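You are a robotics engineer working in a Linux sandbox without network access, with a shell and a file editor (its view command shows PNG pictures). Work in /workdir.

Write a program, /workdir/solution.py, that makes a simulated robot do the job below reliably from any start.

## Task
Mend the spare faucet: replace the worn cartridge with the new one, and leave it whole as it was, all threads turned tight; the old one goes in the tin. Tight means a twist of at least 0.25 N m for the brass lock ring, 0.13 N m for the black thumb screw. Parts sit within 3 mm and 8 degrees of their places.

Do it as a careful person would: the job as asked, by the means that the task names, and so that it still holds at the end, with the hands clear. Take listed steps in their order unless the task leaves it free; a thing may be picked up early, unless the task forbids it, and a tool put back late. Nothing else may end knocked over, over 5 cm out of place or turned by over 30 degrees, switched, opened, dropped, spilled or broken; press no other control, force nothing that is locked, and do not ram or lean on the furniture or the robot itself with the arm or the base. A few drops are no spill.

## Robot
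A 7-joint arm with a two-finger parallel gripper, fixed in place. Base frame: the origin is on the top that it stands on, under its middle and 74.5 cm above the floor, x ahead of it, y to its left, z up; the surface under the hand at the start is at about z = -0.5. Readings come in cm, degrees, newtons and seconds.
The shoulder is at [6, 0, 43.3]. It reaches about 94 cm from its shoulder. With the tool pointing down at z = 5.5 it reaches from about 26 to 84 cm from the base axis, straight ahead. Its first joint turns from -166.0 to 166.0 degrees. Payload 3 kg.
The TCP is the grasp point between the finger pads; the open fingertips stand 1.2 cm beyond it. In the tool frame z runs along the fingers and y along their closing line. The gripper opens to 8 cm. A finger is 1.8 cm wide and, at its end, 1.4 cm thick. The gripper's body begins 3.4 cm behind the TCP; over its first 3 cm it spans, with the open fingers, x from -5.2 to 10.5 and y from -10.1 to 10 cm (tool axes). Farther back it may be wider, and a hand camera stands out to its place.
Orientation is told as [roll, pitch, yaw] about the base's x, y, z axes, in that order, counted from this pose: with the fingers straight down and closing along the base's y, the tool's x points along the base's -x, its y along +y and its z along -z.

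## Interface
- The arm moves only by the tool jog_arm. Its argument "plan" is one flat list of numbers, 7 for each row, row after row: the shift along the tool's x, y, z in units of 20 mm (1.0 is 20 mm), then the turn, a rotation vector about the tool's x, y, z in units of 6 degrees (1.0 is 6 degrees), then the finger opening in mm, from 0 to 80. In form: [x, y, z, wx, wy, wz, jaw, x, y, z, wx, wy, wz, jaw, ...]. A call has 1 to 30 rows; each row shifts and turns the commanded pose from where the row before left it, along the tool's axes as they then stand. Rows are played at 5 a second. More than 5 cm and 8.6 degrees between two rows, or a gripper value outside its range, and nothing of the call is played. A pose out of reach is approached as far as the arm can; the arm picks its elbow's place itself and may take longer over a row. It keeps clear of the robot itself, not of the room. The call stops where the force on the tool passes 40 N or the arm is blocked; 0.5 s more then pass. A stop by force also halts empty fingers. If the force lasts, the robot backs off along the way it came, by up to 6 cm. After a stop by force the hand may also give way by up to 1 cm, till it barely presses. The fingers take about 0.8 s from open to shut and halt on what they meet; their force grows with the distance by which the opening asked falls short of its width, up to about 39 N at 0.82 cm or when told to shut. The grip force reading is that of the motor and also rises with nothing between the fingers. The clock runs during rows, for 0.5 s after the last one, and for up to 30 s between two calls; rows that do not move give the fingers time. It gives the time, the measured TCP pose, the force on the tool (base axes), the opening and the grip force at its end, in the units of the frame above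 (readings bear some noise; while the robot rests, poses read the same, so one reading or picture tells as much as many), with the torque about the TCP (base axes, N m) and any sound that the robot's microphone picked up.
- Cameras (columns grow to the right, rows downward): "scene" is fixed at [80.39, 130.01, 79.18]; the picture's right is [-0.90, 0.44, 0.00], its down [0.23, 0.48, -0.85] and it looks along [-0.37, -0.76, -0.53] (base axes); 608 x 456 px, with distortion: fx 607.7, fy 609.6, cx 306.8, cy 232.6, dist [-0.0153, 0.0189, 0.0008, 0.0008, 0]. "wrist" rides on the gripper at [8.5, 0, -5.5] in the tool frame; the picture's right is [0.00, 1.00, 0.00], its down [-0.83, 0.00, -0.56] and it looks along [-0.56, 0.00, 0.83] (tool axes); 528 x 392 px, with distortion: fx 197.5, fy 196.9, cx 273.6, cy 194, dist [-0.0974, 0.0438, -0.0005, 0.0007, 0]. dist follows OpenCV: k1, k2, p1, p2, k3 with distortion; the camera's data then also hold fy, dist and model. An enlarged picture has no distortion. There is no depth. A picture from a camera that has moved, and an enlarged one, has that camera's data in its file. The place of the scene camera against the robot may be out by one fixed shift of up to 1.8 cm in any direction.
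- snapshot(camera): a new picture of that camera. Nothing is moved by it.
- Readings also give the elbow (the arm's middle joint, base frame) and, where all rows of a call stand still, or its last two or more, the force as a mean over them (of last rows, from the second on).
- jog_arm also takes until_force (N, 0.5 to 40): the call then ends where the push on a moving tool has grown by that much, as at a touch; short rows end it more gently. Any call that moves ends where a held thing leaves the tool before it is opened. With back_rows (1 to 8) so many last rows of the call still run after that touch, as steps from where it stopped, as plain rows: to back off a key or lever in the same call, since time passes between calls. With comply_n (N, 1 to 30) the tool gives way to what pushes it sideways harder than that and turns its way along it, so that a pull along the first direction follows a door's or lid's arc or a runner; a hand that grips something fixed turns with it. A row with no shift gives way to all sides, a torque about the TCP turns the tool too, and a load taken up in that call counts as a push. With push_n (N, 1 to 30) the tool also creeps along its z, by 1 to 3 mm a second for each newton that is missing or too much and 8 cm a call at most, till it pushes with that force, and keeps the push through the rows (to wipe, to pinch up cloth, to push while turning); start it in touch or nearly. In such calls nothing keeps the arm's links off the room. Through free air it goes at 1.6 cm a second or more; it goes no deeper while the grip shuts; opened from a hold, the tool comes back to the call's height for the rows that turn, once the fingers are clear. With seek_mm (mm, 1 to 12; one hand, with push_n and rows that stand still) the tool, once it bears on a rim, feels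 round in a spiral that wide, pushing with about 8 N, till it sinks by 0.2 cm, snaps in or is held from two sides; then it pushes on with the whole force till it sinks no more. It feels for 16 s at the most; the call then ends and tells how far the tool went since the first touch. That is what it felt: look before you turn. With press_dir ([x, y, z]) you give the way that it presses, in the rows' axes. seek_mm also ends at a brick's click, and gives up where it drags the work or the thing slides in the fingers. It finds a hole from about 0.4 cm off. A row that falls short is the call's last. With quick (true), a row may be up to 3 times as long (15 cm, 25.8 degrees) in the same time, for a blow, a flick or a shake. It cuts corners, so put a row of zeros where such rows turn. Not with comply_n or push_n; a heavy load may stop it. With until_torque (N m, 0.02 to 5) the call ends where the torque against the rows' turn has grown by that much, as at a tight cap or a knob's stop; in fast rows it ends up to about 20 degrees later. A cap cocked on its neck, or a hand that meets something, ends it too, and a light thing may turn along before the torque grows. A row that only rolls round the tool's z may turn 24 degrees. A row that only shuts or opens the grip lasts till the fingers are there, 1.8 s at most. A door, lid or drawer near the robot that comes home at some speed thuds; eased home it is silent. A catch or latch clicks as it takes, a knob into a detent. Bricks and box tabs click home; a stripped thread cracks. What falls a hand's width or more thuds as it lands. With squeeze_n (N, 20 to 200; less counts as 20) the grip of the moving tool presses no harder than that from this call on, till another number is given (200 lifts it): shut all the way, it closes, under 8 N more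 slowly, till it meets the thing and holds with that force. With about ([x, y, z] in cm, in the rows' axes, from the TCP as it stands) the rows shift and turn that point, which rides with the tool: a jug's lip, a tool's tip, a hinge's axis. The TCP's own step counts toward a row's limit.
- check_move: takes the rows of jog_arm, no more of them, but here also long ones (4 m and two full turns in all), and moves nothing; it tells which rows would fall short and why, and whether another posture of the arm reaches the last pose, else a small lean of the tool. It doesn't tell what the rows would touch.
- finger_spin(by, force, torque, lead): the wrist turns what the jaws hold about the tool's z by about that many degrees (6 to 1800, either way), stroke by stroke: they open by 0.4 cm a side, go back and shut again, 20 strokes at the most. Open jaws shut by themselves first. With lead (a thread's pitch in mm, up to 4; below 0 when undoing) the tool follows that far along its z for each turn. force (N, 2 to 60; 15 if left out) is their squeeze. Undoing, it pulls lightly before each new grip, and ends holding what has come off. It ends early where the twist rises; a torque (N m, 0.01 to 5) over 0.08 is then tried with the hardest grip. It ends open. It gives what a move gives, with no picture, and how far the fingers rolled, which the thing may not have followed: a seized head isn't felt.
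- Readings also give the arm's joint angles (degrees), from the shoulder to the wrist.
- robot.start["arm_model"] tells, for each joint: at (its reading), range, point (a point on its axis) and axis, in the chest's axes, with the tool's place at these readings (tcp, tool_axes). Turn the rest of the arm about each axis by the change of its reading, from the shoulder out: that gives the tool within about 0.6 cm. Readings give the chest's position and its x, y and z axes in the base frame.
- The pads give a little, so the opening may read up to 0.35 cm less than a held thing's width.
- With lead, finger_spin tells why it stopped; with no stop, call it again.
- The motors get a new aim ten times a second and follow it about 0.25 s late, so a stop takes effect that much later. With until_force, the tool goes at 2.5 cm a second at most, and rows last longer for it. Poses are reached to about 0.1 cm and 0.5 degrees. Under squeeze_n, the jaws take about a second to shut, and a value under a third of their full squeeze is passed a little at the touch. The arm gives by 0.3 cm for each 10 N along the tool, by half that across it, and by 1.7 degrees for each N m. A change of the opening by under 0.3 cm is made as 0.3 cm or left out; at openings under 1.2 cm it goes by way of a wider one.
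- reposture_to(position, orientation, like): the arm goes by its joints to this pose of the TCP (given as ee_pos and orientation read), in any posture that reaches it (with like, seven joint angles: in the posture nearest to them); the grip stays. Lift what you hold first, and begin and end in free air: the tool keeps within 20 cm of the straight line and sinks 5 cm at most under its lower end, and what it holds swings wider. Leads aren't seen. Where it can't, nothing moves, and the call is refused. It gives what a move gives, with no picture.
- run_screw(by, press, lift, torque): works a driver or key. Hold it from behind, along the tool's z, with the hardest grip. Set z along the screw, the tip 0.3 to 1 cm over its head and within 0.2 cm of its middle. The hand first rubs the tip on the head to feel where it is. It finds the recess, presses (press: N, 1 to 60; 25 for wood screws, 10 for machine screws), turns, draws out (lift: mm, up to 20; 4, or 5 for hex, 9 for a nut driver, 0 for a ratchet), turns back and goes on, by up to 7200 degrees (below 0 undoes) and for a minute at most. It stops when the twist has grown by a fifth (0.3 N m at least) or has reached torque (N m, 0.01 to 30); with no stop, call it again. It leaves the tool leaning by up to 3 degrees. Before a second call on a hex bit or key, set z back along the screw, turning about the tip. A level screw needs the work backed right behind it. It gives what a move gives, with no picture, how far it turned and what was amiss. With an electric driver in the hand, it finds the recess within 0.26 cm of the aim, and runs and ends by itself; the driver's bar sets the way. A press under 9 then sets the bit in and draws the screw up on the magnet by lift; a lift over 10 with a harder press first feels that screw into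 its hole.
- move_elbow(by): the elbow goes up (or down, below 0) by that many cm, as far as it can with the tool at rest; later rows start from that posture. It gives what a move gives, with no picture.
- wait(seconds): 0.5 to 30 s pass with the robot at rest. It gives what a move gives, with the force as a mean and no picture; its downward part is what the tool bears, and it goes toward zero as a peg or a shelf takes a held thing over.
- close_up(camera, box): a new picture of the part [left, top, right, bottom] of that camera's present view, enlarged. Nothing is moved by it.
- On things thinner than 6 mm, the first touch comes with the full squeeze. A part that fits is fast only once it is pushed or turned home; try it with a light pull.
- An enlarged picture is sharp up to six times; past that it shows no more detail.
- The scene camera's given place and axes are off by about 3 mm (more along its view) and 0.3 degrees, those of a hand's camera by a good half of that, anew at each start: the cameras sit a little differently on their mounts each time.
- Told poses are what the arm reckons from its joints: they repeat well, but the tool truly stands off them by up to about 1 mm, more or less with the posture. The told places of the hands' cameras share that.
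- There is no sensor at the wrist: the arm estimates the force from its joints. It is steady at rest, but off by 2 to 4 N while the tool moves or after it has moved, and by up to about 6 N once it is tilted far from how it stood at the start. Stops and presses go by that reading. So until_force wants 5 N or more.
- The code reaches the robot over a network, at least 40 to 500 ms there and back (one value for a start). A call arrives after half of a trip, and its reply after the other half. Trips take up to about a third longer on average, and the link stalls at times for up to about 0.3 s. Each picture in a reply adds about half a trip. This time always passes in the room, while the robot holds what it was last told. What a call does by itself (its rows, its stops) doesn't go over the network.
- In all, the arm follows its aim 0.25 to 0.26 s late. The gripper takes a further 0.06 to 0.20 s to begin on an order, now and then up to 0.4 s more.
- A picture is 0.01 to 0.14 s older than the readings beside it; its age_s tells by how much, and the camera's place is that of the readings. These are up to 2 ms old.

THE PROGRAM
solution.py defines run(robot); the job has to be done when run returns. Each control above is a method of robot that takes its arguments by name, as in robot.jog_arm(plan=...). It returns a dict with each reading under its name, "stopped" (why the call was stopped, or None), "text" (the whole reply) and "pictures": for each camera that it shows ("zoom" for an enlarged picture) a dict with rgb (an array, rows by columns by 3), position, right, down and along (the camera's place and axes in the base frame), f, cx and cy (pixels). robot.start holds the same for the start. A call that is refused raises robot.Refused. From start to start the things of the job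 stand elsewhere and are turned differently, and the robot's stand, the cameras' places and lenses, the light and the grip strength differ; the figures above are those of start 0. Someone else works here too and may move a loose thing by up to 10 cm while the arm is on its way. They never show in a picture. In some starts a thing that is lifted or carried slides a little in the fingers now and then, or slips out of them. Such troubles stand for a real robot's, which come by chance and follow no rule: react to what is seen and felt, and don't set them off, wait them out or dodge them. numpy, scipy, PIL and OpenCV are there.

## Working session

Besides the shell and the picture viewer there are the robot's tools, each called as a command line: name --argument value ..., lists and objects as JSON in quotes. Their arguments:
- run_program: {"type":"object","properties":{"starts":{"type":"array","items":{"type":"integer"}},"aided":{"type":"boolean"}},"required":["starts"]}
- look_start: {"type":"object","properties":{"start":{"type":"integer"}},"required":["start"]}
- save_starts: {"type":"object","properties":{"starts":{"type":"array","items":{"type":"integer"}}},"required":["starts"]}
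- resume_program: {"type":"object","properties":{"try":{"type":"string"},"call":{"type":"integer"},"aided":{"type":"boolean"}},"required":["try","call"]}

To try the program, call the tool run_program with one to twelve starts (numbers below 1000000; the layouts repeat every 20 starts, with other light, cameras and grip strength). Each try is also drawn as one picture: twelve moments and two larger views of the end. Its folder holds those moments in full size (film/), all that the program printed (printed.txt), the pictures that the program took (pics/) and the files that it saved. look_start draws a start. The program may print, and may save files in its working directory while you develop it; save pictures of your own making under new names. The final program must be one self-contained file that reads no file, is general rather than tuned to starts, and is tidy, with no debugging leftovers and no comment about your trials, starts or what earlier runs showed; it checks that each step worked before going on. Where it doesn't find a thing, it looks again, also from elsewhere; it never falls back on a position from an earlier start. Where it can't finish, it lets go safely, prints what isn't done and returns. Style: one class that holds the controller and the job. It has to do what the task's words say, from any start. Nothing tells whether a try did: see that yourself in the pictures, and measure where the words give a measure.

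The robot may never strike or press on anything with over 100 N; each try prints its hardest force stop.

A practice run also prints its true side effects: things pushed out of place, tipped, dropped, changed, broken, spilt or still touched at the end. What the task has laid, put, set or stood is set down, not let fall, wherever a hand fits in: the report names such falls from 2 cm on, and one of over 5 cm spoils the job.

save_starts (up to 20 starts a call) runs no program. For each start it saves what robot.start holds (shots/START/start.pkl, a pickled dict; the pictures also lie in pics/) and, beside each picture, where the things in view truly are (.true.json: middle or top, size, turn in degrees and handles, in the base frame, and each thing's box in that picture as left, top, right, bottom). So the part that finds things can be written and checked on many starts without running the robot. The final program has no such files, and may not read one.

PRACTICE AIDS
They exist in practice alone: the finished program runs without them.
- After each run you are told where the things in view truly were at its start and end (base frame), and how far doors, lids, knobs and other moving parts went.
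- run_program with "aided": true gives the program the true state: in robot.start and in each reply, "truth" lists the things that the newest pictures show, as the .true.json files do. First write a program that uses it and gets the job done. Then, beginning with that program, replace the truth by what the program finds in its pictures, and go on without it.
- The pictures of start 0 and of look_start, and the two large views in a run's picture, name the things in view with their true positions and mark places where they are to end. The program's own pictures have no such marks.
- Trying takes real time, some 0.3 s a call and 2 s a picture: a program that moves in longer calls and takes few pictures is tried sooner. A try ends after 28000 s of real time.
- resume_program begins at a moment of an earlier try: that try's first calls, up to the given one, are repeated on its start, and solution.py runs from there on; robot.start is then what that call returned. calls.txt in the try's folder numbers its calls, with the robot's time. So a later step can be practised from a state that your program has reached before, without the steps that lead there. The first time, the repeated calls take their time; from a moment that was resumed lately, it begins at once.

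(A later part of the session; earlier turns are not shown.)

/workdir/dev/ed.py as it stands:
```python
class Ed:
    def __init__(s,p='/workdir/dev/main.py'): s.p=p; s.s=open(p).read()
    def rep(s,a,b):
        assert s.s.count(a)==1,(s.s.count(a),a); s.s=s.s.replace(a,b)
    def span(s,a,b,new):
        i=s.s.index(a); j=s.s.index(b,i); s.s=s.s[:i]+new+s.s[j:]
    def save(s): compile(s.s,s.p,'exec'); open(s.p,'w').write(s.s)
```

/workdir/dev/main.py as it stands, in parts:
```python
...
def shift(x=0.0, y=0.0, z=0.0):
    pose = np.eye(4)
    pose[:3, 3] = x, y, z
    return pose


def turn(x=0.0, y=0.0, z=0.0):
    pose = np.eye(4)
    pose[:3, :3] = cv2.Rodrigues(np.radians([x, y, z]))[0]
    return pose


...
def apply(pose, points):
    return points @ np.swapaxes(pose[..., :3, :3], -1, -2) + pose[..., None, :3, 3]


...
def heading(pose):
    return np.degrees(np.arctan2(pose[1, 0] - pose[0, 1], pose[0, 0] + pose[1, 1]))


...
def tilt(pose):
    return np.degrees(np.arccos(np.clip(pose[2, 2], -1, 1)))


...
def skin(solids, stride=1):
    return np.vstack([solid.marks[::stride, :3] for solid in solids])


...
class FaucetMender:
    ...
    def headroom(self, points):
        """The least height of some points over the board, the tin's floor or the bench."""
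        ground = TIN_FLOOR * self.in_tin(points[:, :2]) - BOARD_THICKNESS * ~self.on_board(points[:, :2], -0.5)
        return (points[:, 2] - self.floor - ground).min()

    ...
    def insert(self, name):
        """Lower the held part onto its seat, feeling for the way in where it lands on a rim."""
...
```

```bash
cd /workdir && cp dev/main.py solution.py && python3 -c "import solution" && grep -n "#" solution.py | grep -v -- "-----"
```

```text
16:# Kinds of marks on a solid: two kinds of edge, then the colours of faces. EVEN is like its surroundings.
19:# Per part, at the nominal size: what carries it and how high; how far above that seat it first meets
20:# its counterpart, and how far above it is clear; its width and the height of the fingertips in a grip;
21:# the turns between equal grips and between equal seats; the fingertips' opening, height and force in
22:# a press on its top.
33:# Per part: the tilts at which it may be left on the board, best first; from those below 90 it rights itself.
37:# Per round part: the heights at which it can be gripped from any side, best first, with its widths there.
41:# Per thread: its pitch and its length in turns; the twist that counts as tight and the twist not to pass.
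45:RUNNING_TWIST = 0.3  # N m; much more would turn the whole faucet
47:TIP = 1.2           # from the TCP to the fingertips
48:PLAY = 1.3          # how much wider than a part the fingers open
49:GIVE = 0.03         # of the arm along the tool, for each newton
50:FIRM_PUSH = 36      # newtons; a little under the arm's own stop
51:RECESS = 4.5        # how far the faucet is slid back from over a part
568:        # Each thing's carrier and its pose on that; chains of carriers end in 'room', 'hand' or 'lost'.
642:        count = (10 if options else 5) if leaning else 30  # a lean may swing the elbow out within a few rows
713:        if max(self.aim[2, 2], goal[2, 2]) > -0.96:  # low and near the base, a change of lean turns the wrist over
737:        before = 95  # past about a right angle of the third joint, the same steps would swing the elbow out
788:        backdrop = self.furniture if self.setbacks < 2 else STAND  # a part may have rolled toward the leaflet
841:            if name == 'lever':  # its handle may have dropped onto the spout
958:        # Views cannot tell the faucet's height from the camera's own; a touch on the lever does.
984:        # With the lever's height known by touch, a touch on the board settles the size of things.
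1242:            if name == 'lever':  # left cocked, it would flick the screw out when pressed level
1381:        for _ in range(12):  # a wrist that has turned over follows only a little at a time, and is turned back aloft
```

run_program --starts '[194,195,196,197,198,199,200,201,202,203,204,205]'

```text
start 194: the program ran to its end; ended at 1268 s after 762 calls; force stops 0; side effects: none; picture: runs/092_start194/film.png
truly, at the start (base frame, cm): new cartridge middle [46.0, 16.6, 3.7], turned -3.0 degrees; tap lever middle [54.0, 21.9, 13.1], turned -145.0 degrees; chrome dome middle [55.9, 19.3, 10.3], turned -145.0 degrees; black thumb screw middle [55.9, 19.3, 13.8], turned 174.0 degrees; scrap top [68.2, 39.0, 0.6], turned -145.0 degrees; spare faucet middle [54.1, 21.8, 5.2], turned -145.0 degrees; tap parts board middle [52.9, 23.5, -0.2], turned -145.0 degrees; tap leaflet middle [69.1, -2.4, 13.7], turned -154.0 degrees
truly, at the end (base frame, cm): tap lever middle [54.0, 21.7, 13.2], turned -144.0 degrees; chrome dome middle [56.0, 19.1, 10.3], turned -172.0 degrees; black thumb screw middle [56.0, 19.1, 13.7], turned 76.0 degrees; worn cartridge middle [68.0, 38.9, 4.1], turned -98.0 degrees; scrap top [68.2, 39.0, 0.6], turned -145.0 degrees; spare faucet middle [54.3, 21.6, 5.2], turned -146.0 degrees; tap parts board middle [52.9, 23.6, -0.2], turned -145.0 degrees; tap leaflet middle [69.1, -2.4, 13.7], turned -154.0 degrees; tin middle [68.2, 39.0, 1.5], turned -145.0 degrees
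The faucet is mended.

start 195: the program ran to its end; ended at 1356 s after 929 calls; force stops 0; side effects: none; picture: runs/092_start195/film.png
truly, at the start (base frame, cm): new cartridge middle [53.3, 7.5, 4.0], turned 175.0 degrees; tap lever middle [56.4, 21.3, 13.3], turned -148.0 degrees; chrome dome middle [58.1, 18.6, 10.5], turned -148.0 degrees; black thumb screw middle [58.1, 18.6, 13.8], turned -148.0 degrees; scrap top [70.9, 37.4, 1.0], turned -148.0 degrees; tap leaflet middle [68.0, -4.6, 12.9], turned -153.0 degrees
truly, at the end (base frame, cm): tap lever middle [56.2, 21.1, 13.3], turned -145.0 degrees; chrome dome middle [58.0, 18.5, 10.5], turned -150.0 degrees; black thumb screw middle [58.0, 18.5, 13.8], turned -100.0 degrees; worn cartridge middle [70.9, 37.3, 4.4], turned -103.0 degrees; scrap top [70.9, 37.4, 1.0], turned -148.0 degrees; spare faucet middle [56.5, 21.1, 5.4], turned -149.0 degrees; tap parts board middle [55.3, 23.0, 0.2], turned -148.0 degrees; tap leaflet middle [68.0, -4.6, 12.9], turned -153.0 degrees; tin middle [70.9, 37.4, 1.9], turned -148.0 degrees
The faucet is mended.

start 196: the program ran to its end; ended at 1113 s after 683 calls; force stops 0; side effects: none; picture: runs/092_start196/film.png
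truly, at the start (base frame, cm): new cartridge middle [35.8, 17.5, 3.9], turned 116.0 degrees; tap lever middle [48.7, 34.5, 13.6], turned -132.0 degrees; chrome dome middle [51.1, 32.3, 10.7], turned -132.0 degrees; black thumb screw middle [51.1, 32.3, 14.2], turned 2.0 degrees; scrap top [57.9, 53.7, 0.7], turned -132.0 degrees; tap parts board middle [47.1, 35.8, -0.1], turned -132.0 degrees
truly, at the end (base frame, cm): tap lever middle [48.7, 34.4, 13.6], turned -134.0 degrees; chrome dome middle [51.1, 32.1, 10.7], turned -133.0 degrees; black thumb screw middle [51.1, 32.1, 14.1], turned -112.0 degrees; worn cartridge middle [58.0, 54.0, 4.3], turned -90.0 degrees; scrap top [57.9, 53.7, 0.7], turned -132.0 degrees; spare faucet middle [48.8, 34.2, 5.4], turned -133.0 degrees; tap parts board middle [47.1, 35.8, -0.1], turned -132.0 degrees; tap leaflet middle [71.1, 13.6, 13.7], turned -141.0 degrees; tin middle [57.9, 53.7, 1.7], turned -132.0 degrees
The faucet is mended.

start 197: the program ran to its end; ended at 1017 s after 624 calls; force stops 0; side effects: none; picture: runs/092_start197/film.png
truly, at the start (base frame, cm): new cartridge middle [45.5, 23.4, 3.5], turned 94.0 degrees; tap lever middle [55.2, 26.4, 12.9], turned -147.0 degrees; chrome dome middle [57.0, 23.7, 10.1], turned -147.0 degrees; black thumb screw middle [57.0, 23.7, 13.6], turned -128.0 degrees; scrap top [69.2, 42.5, 0.4], turned -147.0 degrees; spare faucet middle [55.3, 26.3, 4.9], turned -147.0 degrees; tap parts board middle [54.2, 28.1, -0.4], turned -147.0 degrees; tin middle [69.2, 42.5, 1.3], turned -147.0 degrees
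truly, at the end (base frame, cm): tap lever middle [55.4, 26.2, 13.0], turned -148.0 degrees; chrome dome middle [57.2, 23.5, 10.1], turned -128.0 degrees; black thumb screw middle [57.2, 23.5, 13.5], turned -62.0 degrees; worn cartridge middle [69.2, 42.5, 3.9], turned -101.0 degrees; scrap top [69.2, 42.5, 0.4], turned -147.0 degrees; spare faucet middle [55.5, 26.1, 4.9], turned -148.0 degrees; tap parts board middle [54.2, 28.1, -0.4], turned -147.0 degrees; tap leaflet middle [71.9, 1.8, 12.6], turned -139.0 degrees; tin middle [69.2, 42.5, 1.3], turned -147.0 degrees
The faucet is mended.

start 198: the program ran to its end; ended at 1229 s after 608 calls; force stops 0; side effects: none; picture: runs/092_start198/film.png
truly, at the start (base frame, cm): new cartridge middle [42.4, 3.1, 3.6], turned 171.0 degrees; tap lever middle [56.1, 13.5, 13.1], turned -166.0 degrees; chrome dome middle [56.8, 10.4, 10.2], turned -166.0 degrees; black thumb screw middle [56.8, 10.4, 13.6], turned -166.0 degrees; scrap top [74.8, 24.2, 0.4], turned -166.0 degrees
truly, at the end (base frame, cm): tap lever middle [56.1, 13.5, 13.1], turned -170.0 degrees; chrome dome middle [56.6, 10.3, 10.2], turned -168.0 degrees; black thumb screw middle [56.6, 10.3, 13.6], turned -33.0 degrees; worn cartridge middle [74.3, 24.2, 3.9], turned -121.0 degrees; scrap top [74.8, 24.2, 0.4], turned -166.0 degrees; spare faucet middle [56.0, 13.3, 5.0], turned -169.0 degrees; tap parts board middle [55.5, 15.6, -0.4], turned -166.0 degrees; tap leaflet middle [55.0, -13.0, 13.2], turned -165.0 degrees; tin middle [74.8, 24.2, 1.3], turned -166.0 degrees
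The faucet is mended.

start 199: the program ran to its end; ended at 1083 s after 703 calls; force stops 0; side effects: none; picture: runs/092_start199/film.png
truly, at the start (base frame, cm): new cartridge middle [44.5, 25.9, 3.6], turned 103.0 degrees; tap lever middle [49.1, 40.6, 13.3], turned -133.0 degrees; chrome dome middle [51.5, 38.4, 10.3], turned -133.0 degrees; black thumb screw middle [51.5, 38.4, 13.8], turned -68.0 degrees; scrap top [58.6, 59.5, 0.5], turned -133.0 degrees; tap leaflet middle [69.7, 22.2, 12.4], turned -132.0 degrees
truly, at the end (base frame, cm): tap lever middle [49.2, 40.4, 13.3], turned -137.0 degrees; chrome dome middle [51.5, 38.0, 10.3], turned -156.0 degrees; black thumb screw middle [51.5, 38.0, 13.8], turned -15.0 degrees; worn cartridge middle [57.1, 58.0, 4.0], turned -135.0 degrees; scrap top [58.6, 59.4, 0.5], turned -133.0 degrees; spare faucet middle [49.3, 40.3, 5.1], turned -136.0 degrees; tap parts board middle [47.6, 42.0, -0.4], turned -133.0 degrees; tap leaflet middle [69.7, 22.2, 12.4], turned -132.0 degrees; tin middle [58.6, 59.4, 1.4], turned -133.0 degrees
The faucet is mended.

start 200: the program ran to its end; ended at 1731 s after 1006 calls; force stops 0; side effects: none; picture: runs/092_start200/film.png
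truly, at the start (base frame, cm): new cartridge middle [30.3, 18.6, 4.0], turned -57.0 degrees; tap lever middle [36.9, 33.5, 13.9], turned -138.0 degrees; chrome dome middle [39.1, 31.0, 10.9], turned -138.0 degrees; black thumb screw middle [39.1, 31.0, 14.4], turned -138.0 degrees; scrap top [48.4, 51.6, 0.9], turned -138.0 degrees
truly, at the end (base frame, cm): tap lever middle [37.2, 33.5, 13.9], turned -144.0 degrees; chrome dome middle [39.1, 30.8, 10.9], turned -144.0 degrees; black thumb screw middle [39.1, 30.8, 14.4], turned 5.0 degrees; worn cartridge middle [48.6, 51.8, 4.5], turned 175.0 degrees; scrap top [48.4, 51.5, 0.9], turned -138.0 degrees; spare faucet middle [37.2, 33.3, 5.5], turned -144.0 degrees; tap parts board middle [35.6, 35.0, 0.0], turned -138.0 degrees; tap leaflet middle [51.2, 8.4, 13.4], turned -136.0 degrees; tin middle [48.4, 51.5, 1.8], turned -138.0 degrees
The faucet is mended.

start 201: the program ran to its end; ended at 1309 s after 798 calls; force stops 0; side effects: none; picture: runs/092_start201/film.png
truly, at the start (base frame, cm): new cartridge middle [21.2, 30.7, 3.5], turned -32.0 degrees; tap lever middle [21.1, 47.2, 13.1], turned -101.0 degrees; chrome dome middle [24.3, 46.5, 10.2], turned -101.0 degrees; black thumb screw middle [24.3, 46.5, 13.7], turned 116.0 degrees; scrap top [19.2, 69.1, 0.3], turned -101.0 degrees
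truly, at the end (base frame, cm): tap lever middle [21.1, 47.0, 13.1], turned -101.0 degrees; chrome dome middle [24.4, 46.4, 10.2], turned -103.0 degrees; black thumb screw middle [24.4, 46.4, 13.6], turned -36.0 degrees; worn cartridge middle [19.3, 68.7, 3.8], turned -55.0 degrees; scrap top [19.2, 69.0, 0.3], turned -101.0 degrees; spare faucet middle [21.3, 47.0, 4.9], turned -102.0 degrees; tap parts board middle [19.0, 47.5, -0.5], turned -101.0 degrees; tap leaflet middle [46.1, 34.2, 13.0], turned -100.0 degrees; tin middle [19.2, 69.0, 1.1], turned -101.0 degrees
The faucet is mended.

start 202: the program ran to its end; ended at 1283 s after 812 calls; force stops 0; side effects: none; picture: runs/092_start202/film.png
truly, at the start (base frame, cm): new cartridge middle [51.4, 17.1, 3.8], turned 82.0 degrees; tap lever middle [54.6, 31.7, 13.1], turned -141.0 degrees; chrome dome middle [56.6, 29.2, 10.3], turned -141.0 degrees; black thumb screw middle [56.6, 29.2, 13.6], turned -141.0 degrees; scrap top [67.7, 49.6, 0.8], turned -141.0 degrees
truly, at the end (base frame, cm): tap lever middle [54.5, 31.4, 13.1], turned -141.0 degrees; chrome dome middle [56.5, 29.0, 10.3], turned -143.0 degrees; black thumb screw middle [56.5, 29.0, 13.6], turned -51.0 degrees; worn cartridge middle [66.2, 48.5, 4.2], turned -140.0 degrees; scrap top [67.6, 49.6, 0.8], turned -141.0 degrees; spare faucet middle [54.7, 31.4, 5.2], turned -143.0 degrees; tap parts board middle [53.3, 33.3, 0.0], turned -141.0 degrees; tap leaflet middle [69.7, 10.2, 13.1], turned -140.0 degrees; tin middle [67.6, 49.6, 1.8], turned -141.0 degrees
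The faucet is mended.

start 203: the program ran to its end; ended at 1172 s after 717 calls; force stops 0; side effects: none; picture: runs/092_start203/film.png
truly, at the start (base frame, cm): new cartridge middle [25.8, 16.5, 3.7], turned -78.0 degrees; tap lever middle [43.5, 32.7, 13.3], turned -141.0 degrees; chrome dome middle [45.5, 30.2, 10.4], turned -141.0 degrees; black thumb screw middle [45.5, 30.2, 13.8], turned -36.0 degrees; scrap top [55.4, 50.1, 0.7], turned -141.0 degrees; spare faucet middle [43.6, 32.6, 5.2], turned -141.0 degrees; tap parts board middle [42.2, 34.3, -0.2], turned -141.0 degrees
truly, at the end (base frame, cm): tap lever middle [43.4, 32.7, 13.3], turned -143.0 degrees; chrome dome middle [45.4, 30.1, 10.4], turned -143.0 degrees; black thumb screw middle [45.4, 30.1, 13.8], turned -4.0 degrees; worn cartridge middle [55.3, 50.2, 4.1], turned -97.0 degrees; scrap top [55.4, 50.1, 0.7], turned -141.0 degrees; spare faucet middle [43.5, 32.6, 5.2], turned -142.0 degrees; tap parts board middle [42.2, 34.4, -0.2], turned -141.0 degrees; tap leaflet middle [58.8, 7.6, 12.7], turned -131.0 degrees; tin middle [55.4, 50.1, 1.6], turned -141.0 degrees
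The faucet is mended.

start 204: the program ran to its end; ended at 1090 s after 611 calls; force stops 0; side effects: none; picture: runs/092_start204/film.png
truly, at the start (base frame, cm): new cartridge middle [32.4, 30.0, 4.1], turned -84.0 degrees; tap lever middle [42.3, 45.1, 13.4], turned -128.0 degrees; chrome dome middle [44.8, 43.1, 10.7], turned -128.0 degrees; black thumb screw middle [44.8, 43.1, 14.1], turned -108.0 degrees; scrap top [50.3, 64.8, 1.1], turned -128.0 degrees; spare faucet middle [42.4, 45.0, 5.6], turned -128.0 degrees; tap parts board middle [40.7, 46.3, 0.3], turned -128.0 degrees; tap leaflet middle [64.8, 29.3, 13.9], turned -129.0 degrees
truly, at the end (base frame, cm): tap lever middle [42.3, 45.0, 13.5], turned -130.0 degrees; chrome dome middle [44.8, 43.0, 10.7], turned -129.0 degrees; black thumb screw middle [44.8, 43.0, 14.0], turned -117.0 degrees; worn cartridge middle [48.9, 63.2, 4.6], turned -83.0 degrees; scrap top [50.3, 64.8, 1.1], turned -128.0 degrees; spare faucet middle [42.4, 44.9, 5.6], turned -129.0 degrees; tap parts board middle [40.7, 46.3, 0.3], turned -128.0 degrees; tap leaflet middle [64.8, 29.3, 13.9], turned -129.0 degrees; tin middle [50.3, 64.8, 2.0], turned -128.0 degrees
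The faucet is mended.

start 205: the program ran to its end; ended at 1278 s after 781 calls; force stops 0; side effects: none; picture: runs/092_start205/film.png
truly, at the start (base frame, cm): new cartridge middle [28.8, 1.2, 3.9], turned -175.0 degrees; tap lever middle [51.8, 4.6, 13.8], turned -176.0 degrees; chrome dome middle [52.0, 1.2, 10.9], turned -176.0 degrees; black thumb screw middle [52.0, 1.2, 14.5], turned 177.0 degrees; scrap top [71.6, 11.8, 0.6], turned -176.0 degrees
truly, at the end (base frame, cm): tap lever middle [51.8, 4.6, 13.9], turned -178.0 degrees; chrome dome middle [52.0, 1.2, 10.9], turned 121.0 degrees; black thumb screw middle [52.0, 1.2, 14.4], turned -162.0 degrees; worn cartridge middle [71.5, 11.9, 4.3], turned -135.0 degrees; scrap top [71.7, 11.8, 0.6], turned -176.0 degrees; spare faucet middle [51.8, 4.4, 5.4], turned -177.0 degrees; tap parts board middle [51.7, 6.6, -0.2], turned -176.0 degrees; tap leaflet middle [55.1, -26.1, 13.3], turned -165.0 degrees; tin middle [71.7, 11.8, 1.5], turned -176.0 degrees
The faucet is mended.
```

```bash
cd /workdir && cp dev/main.py dev/main_092.py && for d in runs/092_*; do echo $d $(grep -c close_up $d/calls.txt) $(grep -c move_elbow $d/calls.txt) $(grep -c reposture $d/calls.txt) $(wc -l < $d/calls.txt); done; cat dev/sheet.py; head -20 runs/092_start200/calls.txt; ls runs/092_start200/film
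```

```text
runs/092_start194 94 0 20 762
runs/092_start195 69 0 13 929
runs/092_start196 72 0 16 683
runs/092_start197 69 0 11 624
runs/092_start198 69 0 15 608
runs/092_start199 69 0 13 703
runs/092_start200 130 0 34 1006
runs/092_start201 69 0 16 798
runs/092_start202 69 0 13 812
runs/092_start203 69 0 17 717
runs/092_start204 69 0 13 611
runs/092_start205 95 2 19 781
import sys,glob,os
from PIL import Image, ImageDraw
out=sys.argv[1]
W=int(os.environ.get("W",100)); H=W*74//100; C=1900//W; A=int(os.environ.get("A",0)); B=int(os.environ.get("B",9999))
sheets=[]
for run in sys.argv[2:]:
    fs=sorted(glob.glob(f'runs/{run}/pics/*zoom*.png'), key=lambda f:int(os.path.basename(f).split('_')[0]))
    fs=[f for f in fs if A<=int(os.path.basename(f).split("_")[0])<=B]
    im=Image.new('RGB',(W*C,H*((len(fs)+C-1)//C)+14))
    d=ImageDraw.Draw(im); d.text((2,1),run,fill=(255,255,255))
    for i,f in enumerate(fs):
        im.paste(Image.open(f).convert('RGB').resize((W,H)),(W*(i%C),14+H*(i//C)))
        d.text((W*(i%C)+2,H*(i//C)+16),os.path.basename(f).split('_')[0],fill=(255,255,0))
    sheets.append(im)
im=Image.new('RGB',(W*C,sum(s.height for s in sheets))); y=0
for s in sheets: im.paste(s,(0,y)); y+=s.height
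im.save(out)
1 0.2 s snapshot
2 3.4 s jog_arm
3 5.2 s jog_arm
4 5.4 s close_up
5 8.8 s jog_arm
6 8.9 s close_up
7 10.6 s reposture_to
8 13.7 s jog_arm
9 13.8 s close_up
10 17.1 s jog_arm
11 17.3 s close_up
12 17.7 s check_move
13 19.4 s jog_arm
14 20.8 s reposture_to
15 25.8 s jog_arm
16 26.0 s close_up
17 26.4 s close_up
18 30.7 s check_move
19 33.4 s jog_arm
20 34.3 s jog_arm
00_0s.png
01_46s.png
02_97s.png
03_150s.png
04_256s.png
05_398s.png
06_607s.png
07_809s.png
08_996s.png
09_1168s.png
10_1439s.png
11_1731s.png
```

View /workdir/runs/092_start200/film.png

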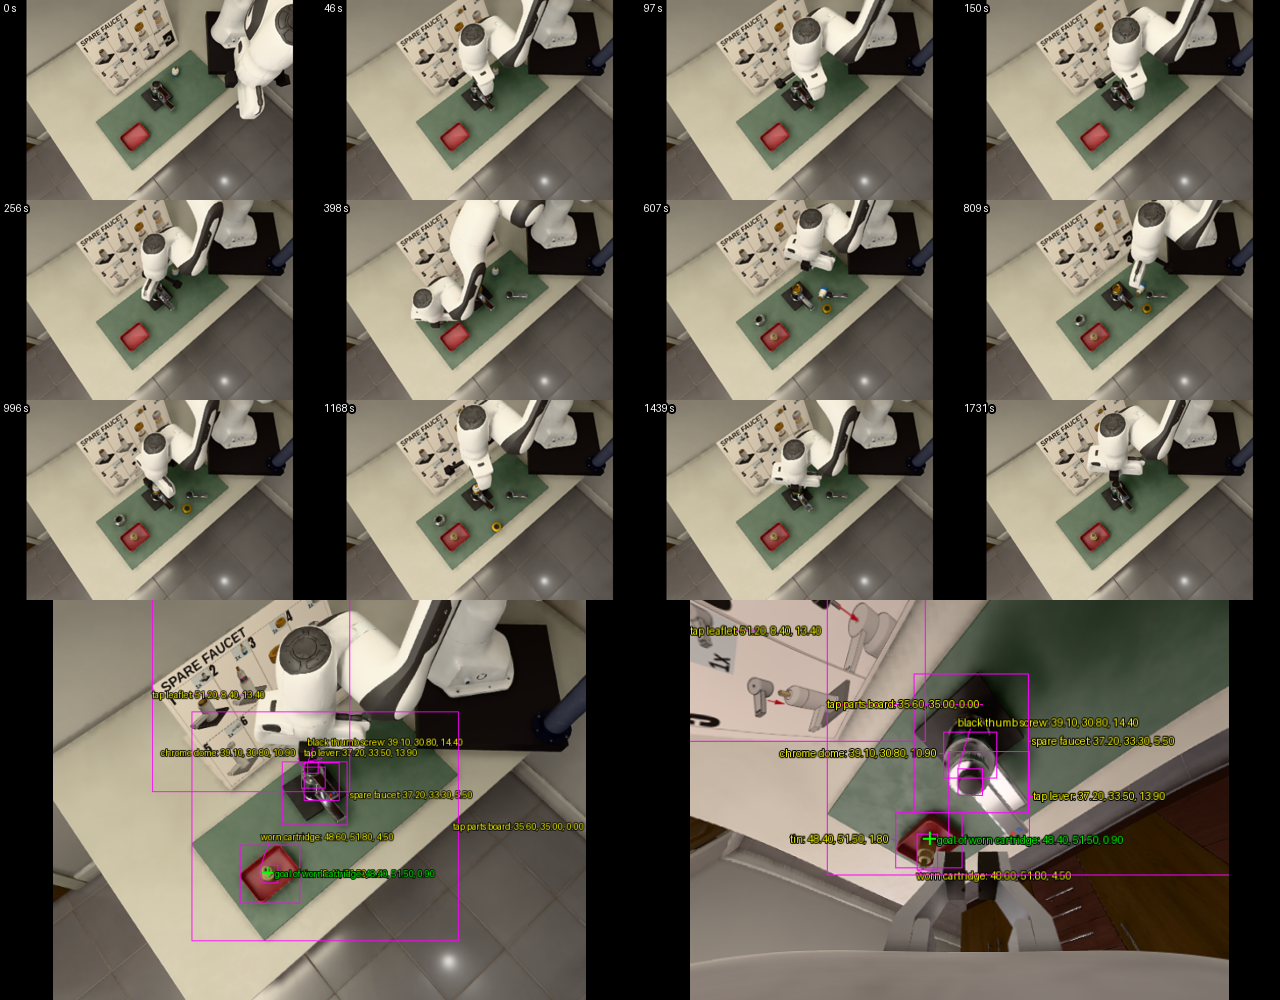

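```bash
cd /workdir && W=100 python3 dev/sheet.py /tmp/o.png 092_start194 092_start200 092_start205
```

```text
(no output)
```

View /tmp/o.png

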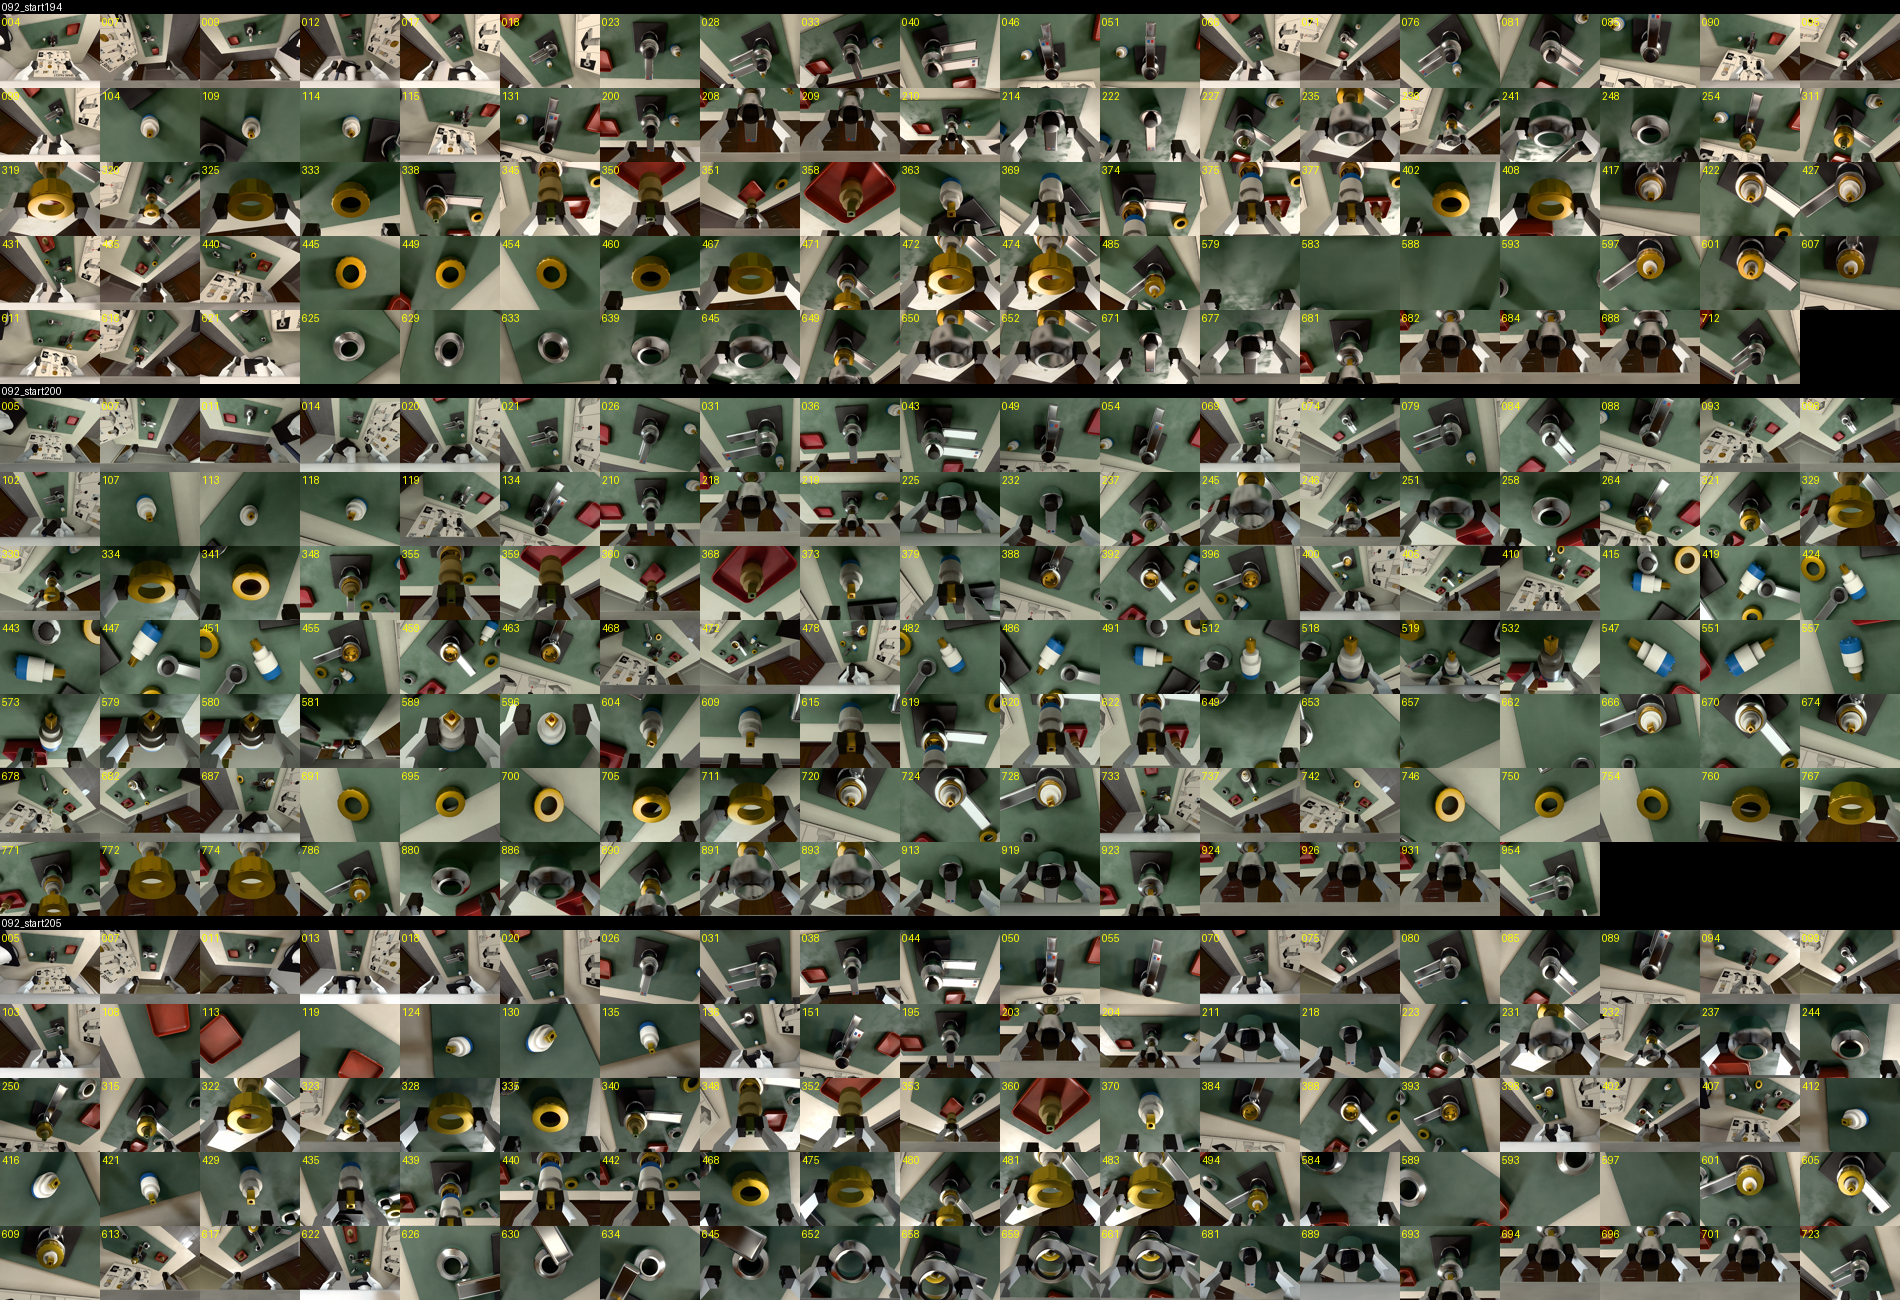

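```bash
cd /workdir && python3 - <<'E'
import sys; sys.path.insert(0,'dev')
from ed import Ed
e=Ed()
e.rep("""        seats = [shift(z=part.seat * self.scale) @ turn(z=yaw) for yaw in range(0, 360, part.seats)]
        for _ in range(3):
""","""        yaws = np.arange(0, 360, part.seats)
        seats = [shift(z=part.seat * self.scale) @ turn(z=yaw) for yaw in yaws]
        costs = 3.0 * (yaws > 0) * (name == 'dome')  # where the wrist allows, the dome goes back turned as it was
        for _ in range(3):
""")
e.rep("goals, np.zeros(len(seats)), part.clear)]","goals, costs, part.clear)]")
e.rep("""        gap = self.headroom(apply(pose, skin(self.solids[name])))
""","""        if name == 'dome' and tilt(pose) < 10:  # it looks the same from all sides
            pose = pose @ turn(z=heading(self.pose(name)) - heading(pose))
        gap = self.headroom(apply(pose, skin(self.solids[name])))
""")
e.save()
E
awk 'length>120' dev/main.py; diff dev/main_092.py dev/main.py; cp dev/main.py solution.py && python3 -c "
import solution as s, numpy as np
print([round(s.heading(s.turn(z=y))) for y in np.arange(0,360,90)])
p=s.shift(1,2,3)@s.turn(z=70)@s.turn(y=4); q=s.turn(z=-130)
print(s.heading(p@s.turn(z=s.heading(q)-s.heading(p))))"
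```

```text
870a871,872
>         if name == 'dome' and tilt(pose) < 10:  # it looks the same from all sides
>             pose = pose @ turn(z=heading(self.pose(name)) - heading(pose))
1227c1229,1231
<         seats = [shift(z=part.seat * self.scale) @ turn(z=yaw) for yaw in range(0, 360, part.seats)]
---
>         yaws = np.arange(0, 360, part.seats)
>         seats = [shift(z=part.seat * self.scale) @ turn(z=yaw) for yaw in yaws]
>         costs = 3.0 * (yaws > 0) * (name == 'dome')  # where the wrist allows, the dome goes back turned as it was
1230c1234
<             seat = seats[self.reach(part.carrier, goals, np.zeros(len(seats)), part.clear)]
---
>             seat = seats[self.reach(part.carrier, goals, costs, part.clear)]
[0, 90, 180, -90]
-130.0
```

```bash
cd /workdir && cmp solution.py dev/main.py && python3 -c "import solution; print('ok')"
```

```text
ok
```

run_program --starts '[206,207,208,209,210,211,212,213,214,215,217,219]'

```text
start 206: the program ran to its end; ended at 1344 s after 717 calls; force stops 0; side effects: none; picture: runs/093_start206/film.png
truly, at the start (base frame, cm): new cartridge middle [30.3, 30.7, 3.3], turned 91.0 degrees; tap lever middle [35.4, 40.3, 12.5], turned -125.0 degrees; chrome dome middle [38.0, 38.4, 9.8], turned -125.0 degrees; black thumb screw middle [38.0, 38.4, 13.2], turned 169.0 degrees; scrap top [42.5, 60.8, 0.3], turned -125.0 degrees
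truly, at the end (base frame, cm): tap lever middle [35.4, 40.1, 12.6], turned -122.0 degrees; chrome dome middle [38.1, 38.4, 9.8], turned -124.0 degrees; black thumb screw middle [38.1, 38.4, 13.1], turned -135.0 degrees; worn cartridge middle [42.5, 60.7, 3.7], turned -78.0 degrees; scrap top [42.5, 60.8, 0.3], turned -125.0 degrees; spare faucet middle [35.6, 40.2, 4.7], turned -126.0 degrees; tap parts board middle [33.7, 41.5, -0.5], turned -125.0 degrees; tap leaflet middle [57.7, 21.1, 11.8], turned -127.0 degrees; tin middle [42.5, 60.8, 1.2], turned -125.0 degrees
The faucet is mended.

start 207: the program ran to its end; ended at 1302 s after 828 calls; force stops 0; side effects: none; picture: runs/093_start207/film.png
truly, at the start (base frame, cm): new cartridge middle [42.2, 12.8, 4.3], turned 106.0 degrees; tap lever middle [50.6, 25.5, 13.9], turned -143.0 degrees; chrome dome middle [52.6, 22.9, 11.1], turned -143.0 degrees; black thumb screw middle [52.6, 22.9, 14.6], turned 8.0 degrees; scrap top [63.1, 42.0, 1.2], turned -143.0 degrees; tap leaflet middle [67.6, 2.3, 13.1], turned -155.0 degrees
truly, at the end (base frame, cm): tap lever middle [50.7, 25.3, 14.0], turned -143.0 degrees; chrome dome middle [52.7, 22.7, 11.1], turned -145.0 degrees; black thumb screw middle [52.7, 22.7, 14.5], turned -34.0 degrees; worn cartridge middle [63.2, 41.9, 4.7], turned -98.0 degrees; scrap top [63.2, 42.0, 1.2], turned -143.0 degrees; spare faucet middle [50.9, 25.2, 5.8], turned -145.0 degrees; tap parts board middle [49.5, 27.1, 0.3], turned -143.0 degrees; tap leaflet middle [67.6, 2.3, 13.1], turned -155.0 degrees; tin middle [63.2, 42.0, 2.0], turned -143.0 degrees
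The faucet is mended.

start 208: the program ran to its end; ended at 1144 s after 698 calls; force stops 0; side effects: none; picture: runs/093_start208/film.png
truly, at the start (base frame, cm): new cartridge middle [33.9, 27.0, 4.3], turned 116.0 degrees; tap lever middle [48.2, 40.5, 14.2], turned -139.0 degrees; chrome dome middle [50.4, 38.0, 11.2], turned -139.0 degrees; black thumb screw middle [50.4, 38.0, 14.7], turned -139.0 degrees; scrap top [59.7, 58.6, 1.1], turned -139.0 degrees; spare faucet middle [48.3, 40.4, 5.8], turned -139.0 degrees; tap leaflet middle [65.3, 21.0, 12.9], turned -139.0 degrees; tap parts board middle [46.8, 42.1, 0.2], turned -139.0 degrees; tin middle [59.7, 58.6, 2.1], turned -139.0 degrees
truly, at the end (base frame, cm): tap lever middle [48.2, 40.5, 14.2], turned -139.0 degrees; chrome dome middle [50.4, 38.0, 11.2], turned -139.0 degrees; black thumb screw middle [50.4, 38.0, 14.7], turned -91.0 degrees; worn cartridge middle [58.3, 57.5, 4.7], turned -94.0 degrees; scrap top [59.7, 58.5, 1.1], turned -139.0 degrees; spare faucet middle [48.3, 40.4, 5.8], turned -139.0 degrees; tap parts board middle [46.8, 42.0, 0.2], turned -139.0 degrees; tap leaflet middle [65.3, 21.0, 12.9], turned -139.0 degrees; tin middle [59.7, 58.5, 2.1], turned -139.0 degrees
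The faucet is mended.

start 209: the program ran to its end; ended at 1400 s after 795 calls; force stops 0; side effects: none; picture: runs/093_start209/film.png
truly, at the start (base frame, cm): new cartridge middle [28.6, -1.7, 3.9], turned 163.0 degrees; tap lever middle [46.3, 8.6, 13.2], turned -169.0 degrees; chrome dome middle [46.8, 5.5, 10.3], turned -169.0 degrees; black thumb screw middle [46.8, 5.5, 13.7], turned -169.0 degrees; scrap top [65.0, 17.8, 0.8], turned -169.0 degrees; spare faucet middle [46.3, 8.4, 5.3], turned -169.0 degrees; tap parts board middle [45.9, 10.5, 0.0], turned -169.0 degrees
truly, at the end (base frame, cm): tap lever middle [46.3, 8.4, 13.2], turned -171.0 degrees; chrome dome middle [46.7, 5.3, 10.3], turned -171.0 degrees; black thumb screw middle [46.7, 5.3, 13.7], turned -142.0 degrees; worn cartridge middle [64.8, 17.7, 4.2], turned -125.0 degrees; scrap top [65.1, 17.8, 0.8], turned -169.0 degrees; spare faucet middle [46.3, 8.3, 5.3], turned -171.0 degrees; tap parts board middle [45.9, 10.5, 0.0], turned -169.0 degrees; tap leaflet middle [47.9, -19.5, 13.0], turned -172.0 degrees; tin middle [65.1, 17.8, 1.7], turned -169.0 degrees
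The faucet is mended.

start 210: the program ran to its end; ended at 1377 s after 847 calls; force stops 0; side effects: none; picture: runs/093_start210/film.png
truly, at the start (base frame, cm): new cartridge middle [11.0, 34.7, 3.6], turned -148.0 degrees; tap lever middle [8.9, 48.3, 13.5], turned -102.0 degrees; chrome dome middle [12.3, 47.6, 10.6], turned -102.0 degrees; black thumb screw middle [12.3, 47.6, 14.2], turned -110.0 degrees; scrap top [7.5, 70.5, 0.4], turned -102.0 degrees; spare faucet middle [9.1, 48.3, 5.1], turned -102.0 degrees; tap parts board middle [6.9, 48.8, -0.5], turned -102.0 degrees; tap leaflet middle [32.7, 36.3, 12.5], turned -104.0 degrees
truly, at the end (base frame, cm): tap lever middle [8.8, 48.4, 13.6], turned -100.0 degrees; chrome dome middle [12.2, 47.7, 10.6], turned -103.0 degrees; black thumb screw middle [12.2, 47.7, 14.2], turned -70.0 degrees; worn cartridge middle [7.3, 70.7, 4.0], turned -145.0 degrees; scrap top [7.4, 70.6, 0.4], turned -102.0 degrees; spare faucet middle [9.0, 48.4, 5.1], turned -102.0 degrees; tap parts board middle [6.9, 48.8, -0.5], turned -102.0 degrees; tap leaflet middle [32.7, 36.3, 12.5], turned -104.0 degrees; tin middle [7.4, 70.6, 1.3], turned -102.0 degrees
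The faucet is mended.

start 211: the program ran to its end; ended at 1148 s after 728 calls; force stops 0; side effects: none; picture: runs/093_start211/film.png
truly, at the start (base frame, cm): new cartridge middle [43.1, 17.2, 3.7], turned 125.0 degrees; tap lever middle [47.4, 28.9, 13.3], turned -142.0 degrees; chrome dome middle [49.4, 26.3, 10.5], turned -142.0 degrees; black thumb screw middle [49.4, 26.3, 14.0], turned -85.0 degrees; scrap top [59.9, 45.7, 0.5], turned -142.0 degrees
truly, at the end (base frame, cm): tap lever middle [47.4, 28.9, 13.4], turned -143.0 degrees; chrome dome middle [49.4, 26.3, 10.5], turned -144.0 degrees; black thumb screw middle [49.4, 26.3, 13.9], turned -142.0 degrees; worn cartridge middle [60.0, 45.8, 4.1], turned -96.0 degrees; scrap top [59.9, 45.7, 0.5], turned -142.0 degrees; spare faucet middle [47.5, 28.8, 5.2], turned -143.0 degrees; tap parts board middle [46.2, 30.4, -0.3], turned -142.0 degrees; tin middle [59.9, 45.7, 1.4], turned -142.0 degrees; tap leaflet middle [68.0, 4.6, 12.8], turned -140.0 degrees
The faucet is mended.

start 212: the program ran to its end; ended at 1032 s after 624 calls; force stops 0; side effects: none; picture: runs/093_start212/film.png
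truly, at the start (base frame, cm): new cartridge middle [17.0, 26.5, 3.7], turned -163.0 degrees; tap lever middle [16.2, 44.2, 13.0], turned -101.0 degrees; chrome dome middle [19.4, 43.6, 10.2], turned -101.0 degrees; black thumb screw middle [19.4, 43.6, 13.7], turned -38.0 degrees; scrap top [14.3, 65.0, 0.6], turned -101.0 degrees; tap leaflet middle [40.1, 34.8, 12.4], turned -97.0 degrees; spare faucet middle [16.4, 44.2, 5.1], turned -101.0 degrees; tap parts board middle [14.2, 44.6, -0.2], turned -101.0 degrees
truly, at the end (base frame, cm): tap lever middle [16.3, 44.3, 13.1], turned -102.0 degrees; chrome dome middle [19.5, 43.6, 10.2], turned -101.0 degrees; black thumb screw middle [19.5, 43.6, 13.6], turned -82.0 degrees; worn cartridge middle [14.4, 65.2, 4.1], turned -56.0 degrees; scrap top [14.3, 65.0, 0.6], turned -101.0 degrees; spare faucet middle [16.5, 44.2, 5.1], turned -102.0 degrees; tap parts board middle [14.2, 44.7, -0.2], turned -101.0 degrees; tap leaflet middle [40.1, 34.8, 12.4], turned -97.0 degrees; tin middle [14.3, 65.0, 1.5], turned -101.0 degrees
The faucet is mended.

start 213: the program ran to its end; ended at 1120 s after 673 calls; force stops 0; side effects: none; picture: runs/093_start213/film.png
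truly, at the start (base frame, cm): new cartridge middle [32.0, 13.5, 3.9], turned -140.0 degrees; tap lever middle [42.6, 27.5, 13.3], turned -142.0 degrees; chrome dome middle [44.6, 24.9, 10.5], turned -142.0 degrees; black thumb screw middle [44.6, 24.9, 14.0], turned -70.0 degrees; scrap top [55.6, 45.1, 0.8], turned -142.0 degrees; tap leaflet middle [53.3, 1.8, 13.4], turned -137.0 degrees; spare faucet middle [42.7, 27.3, 5.3], turned -142.0 degrees
truly, at the end (base frame, cm): tap lever middle [42.7, 27.4, 13.4], turned -144.0 degrees; chrome dome middle [44.6, 24.8, 10.5], turned -145.0 degrees; black thumb screw middle [44.6, 24.8, 13.9], turned -127.0 degrees; worn cartridge middle [55.7, 45.2, 4.3], turned -98.0 degrees; scrap top [55.6, 45.1, 0.8], turned -142.0 degrees; spare faucet middle [42.7, 27.3, 5.3], turned -143.0 degrees; tap parts board middle [41.4, 29.1, -0.1], turned -142.0 degrees; tap leaflet middle [53.3, 1.8, 13.4], turned -137.0 degrees; tin middle [55.6, 45.1, 1.8], turned -142.0 degrees
The faucet is mended.

start 214: the program ran to its end; ended at 1187 s after 754 calls; force stops 0; side effects: none; picture: runs/093_start214/film.png
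truly, at the start (base frame, cm): new cartridge middle [46.0, 16.6, 3.7], turned -3.0 degrees; tap lever middle [54.0, 21.9, 13.1], turned -145.0 degrees; chrome dome middle [55.9, 19.3, 10.3], turned -145.0 degrees; black thumb screw middle [55.9, 19.3, 13.8], turned 174.0 degrees; scrap top [68.2, 39.0, 0.6], turned -145.0 degrees; tap leaflet middle [69.1, -2.4, 13.7], turned -154.0 degrees
truly, at the end (base frame, cm): tap lever middle [54.0, 21.7, 13.2], turned -141.0 degrees; chrome dome middle [56.0, 19.3, 10.3], turned -145.0 degrees; black thumb screw middle [56.0, 19.3, 13.7], turned 28.0 degrees; worn cartridge middle [68.5, 39.2, 4.1], turned -101.0 degrees; scrap top [68.3, 39.0, 0.6], turned -145.0 degrees; spare faucet middle [54.2, 21.8, 5.2], turned -145.0 degrees; tap parts board middle [53.0, 23.6, -0.2], turned -145.0 degrees; tap leaflet middle [69.1, -2.4, 13.7], turned -154.0 degrees; tin middle [68.3, 39.0, 1.5], turned -145.0 degrees
The faucet is mended.

start 215: the program ran to its end; ended at 1172 s after 675 calls; force stops 0; side effects: none; picture: runs/093_start215/film.png
truly, at the start (base frame, cm): new cartridge middle [53.3, 7.5, 4.0], turned 175.0 degrees; tap lever middle [56.4, 21.3, 13.3], turned -148.0 degrees; chrome dome middle [58.1, 18.6, 10.5], turned -148.0 degrees; black thumb screw middle [58.1, 18.6, 13.8], turned -148.0 degrees; scrap top [70.9, 37.4, 1.0], turned -148.0 degrees; tap leaflet middle [68.0, -4.6, 12.9], turned -153.0 degrees; spare faucet middle [56.5, 21.2, 5.4], turned -148.0 degrees; tap parts board middle [55.3, 23.0, 0.2], turned -148.0 degrees
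truly, at the end (base frame, cm): tap lever middle [56.3, 21.0, 13.3], turned -144.0 degrees; chrome dome middle [58.2, 18.5, 10.5], turned -149.0 degrees; black thumb screw middle [58.2, 18.5, 13.8], turned -92.0 degrees; worn cartridge middle [71.0, 37.4, 4.4], turned -101.0 degrees; scrap top [71.0, 37.3, 1.0], turned -147.0 degrees; spare faucet middle [56.6, 21.1, 5.4], turned -148.0 degrees; tap parts board middle [55.4, 22.9, 0.2], turned -147.0 degrees; tap leaflet middle [68.0, -4.6, 12.9], turned -153.0 degrees; tin middle [71.0, 37.3, 1.9], turned -147.0 degrees
The faucet is mended.

start 217: the program ran to its end; ended at 1056 s after 682 calls; force stops 0; side effects: none; picture: runs/093_start217/film.png
truly, at the start (base frame, cm): new cartridge middle [45.5, 23.4, 3.5], turned 94.0 degrees; tap lever middle [55.2, 26.4, 12.9], turned -147.0 degrees; chrome dome middle [57.0, 23.7, 10.1], turned -147.0 degrees; black thumb screw middle [57.0, 23.7, 13.6], turned -128.0 degrees; scrap top [69.2, 42.5, 0.4], turned -147.0 degrees; tap leaflet middle [71.9, 1.8, 12.6], turned -139.0 degrees; spare faucet middle [55.3, 26.3, 4.9], turned -147.0 degrees
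truly, at the end (base frame, cm): tap lever middle [55.3, 26.5, 13.0], turned -148.0 degrees; chrome dome middle [57.0, 23.7, 10.1], turned -148.0 degrees; black thumb screw middle [57.0, 23.7, 13.5], turned -59.0 degrees; worn cartridge middle [69.4, 42.9, 3.9], turned -101.0 degrees; scrap top [69.2, 42.6, 0.4], turned -147.0 degrees; spare faucet middle [55.4, 26.3, 4.9], turned -148.0 degrees; tap parts board middle [54.2, 28.1, -0.4], turned -147.0 degrees; tap leaflet middle [71.9, 1.8, 12.6], turned -139.0 degrees; tin middle [69.2, 42.6, 1.3], turned -147.0 degrees
The faucet is mended.

start 219: the program ran to its end; ended at 1512 s after 876 calls; force stops 0; side effects: none; picture: runs/093_start219/film.png
truly, at the start (base frame, cm): new cartridge middle [44.5, 25.9, 3.6], turned 103.0 degrees; tap lever middle [49.1, 40.6, 13.3], turned -133.0 degrees; chrome dome middle [51.5, 38.4, 10.3], turned -133.0 degrees; black thumb screw middle [51.5, 38.4, 13.8], turned -68.0 degrees; scrap top [58.6, 59.5, 0.5], turned -133.0 degrees; tap leaflet middle [69.7, 22.2, 12.4], turned -132.0 degrees
truly, at the end (base frame, cm): tap lever middle [49.2, 40.7, 13.3], turned -134.0 degrees; chrome dome middle [51.6, 38.4, 10.3], turned -133.0 degrees; black thumb screw middle [51.6, 38.4, 13.8], turned 7.0 degrees; worn cartridge middle [57.1, 58.1, 4.0], turned -90.0 degrees; scrap top [58.6, 59.5, 0.5], turned -133.0 degrees; spare faucet middle [49.3, 40.6, 5.1], turned -134.0 degrees; tap parts board middle [47.6, 42.1, -0.4], turned -133.0 degrees; tap leaflet middle [69.7, 22.2, 12.4], turned -132.0 degrees; tin middle [58.6, 59.5, 1.4], turned -133.0 degrees
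The faucet is mended.
```

```bash
cd /workdir && cp dev/main.py dev/main_093.py && L=""; for d in runs/093_*; do n=$(grep -c close_up $d/calls.txt); echo $d $n $(grep -c move_elbow $d/calls.txt) $(wc -l < $d/calls.txt); [ $n -gt 72 ] && L="$L $(basename $d)"; done; echo $L; W=100 python3 dev/sheet.py /tmp/o.png $L; python3 - <<'E'
import glob
from PIL import Image, ImageDraw
fs=sorted(glob.glob('runs/093_*/film.png'))
im=Image.new('RGB',(4*470,3*350))
for i,f in enumerate(fs):
    t=Image.open(f).convert('RGB').crop((690,600,1230,1000)).resize((470,350))
    ImageDraw.Draw(t).text((4,335),f.split('/')[1],fill=(0,0,0))
    im.paste(t,(470*(i%4),350*(i//4)))
im.save('/tmp/ends.png')
E
```

```text
runs/093_start206 88 0 717
runs/093_start207 72 0 828
runs/093_start208 69 0 698
runs/093_start209 72 0 795
runs/093_start210 72 0 847
runs/093_start211 69 0 728
runs/093_start212 69 0 624
runs/093_start213 69 0 673
runs/093_start214 72 0 754
runs/093_start215 69 0 675
runs/093_start217 69 0 682
runs/093_start219 108 0 876
093_start206 093_start219
```

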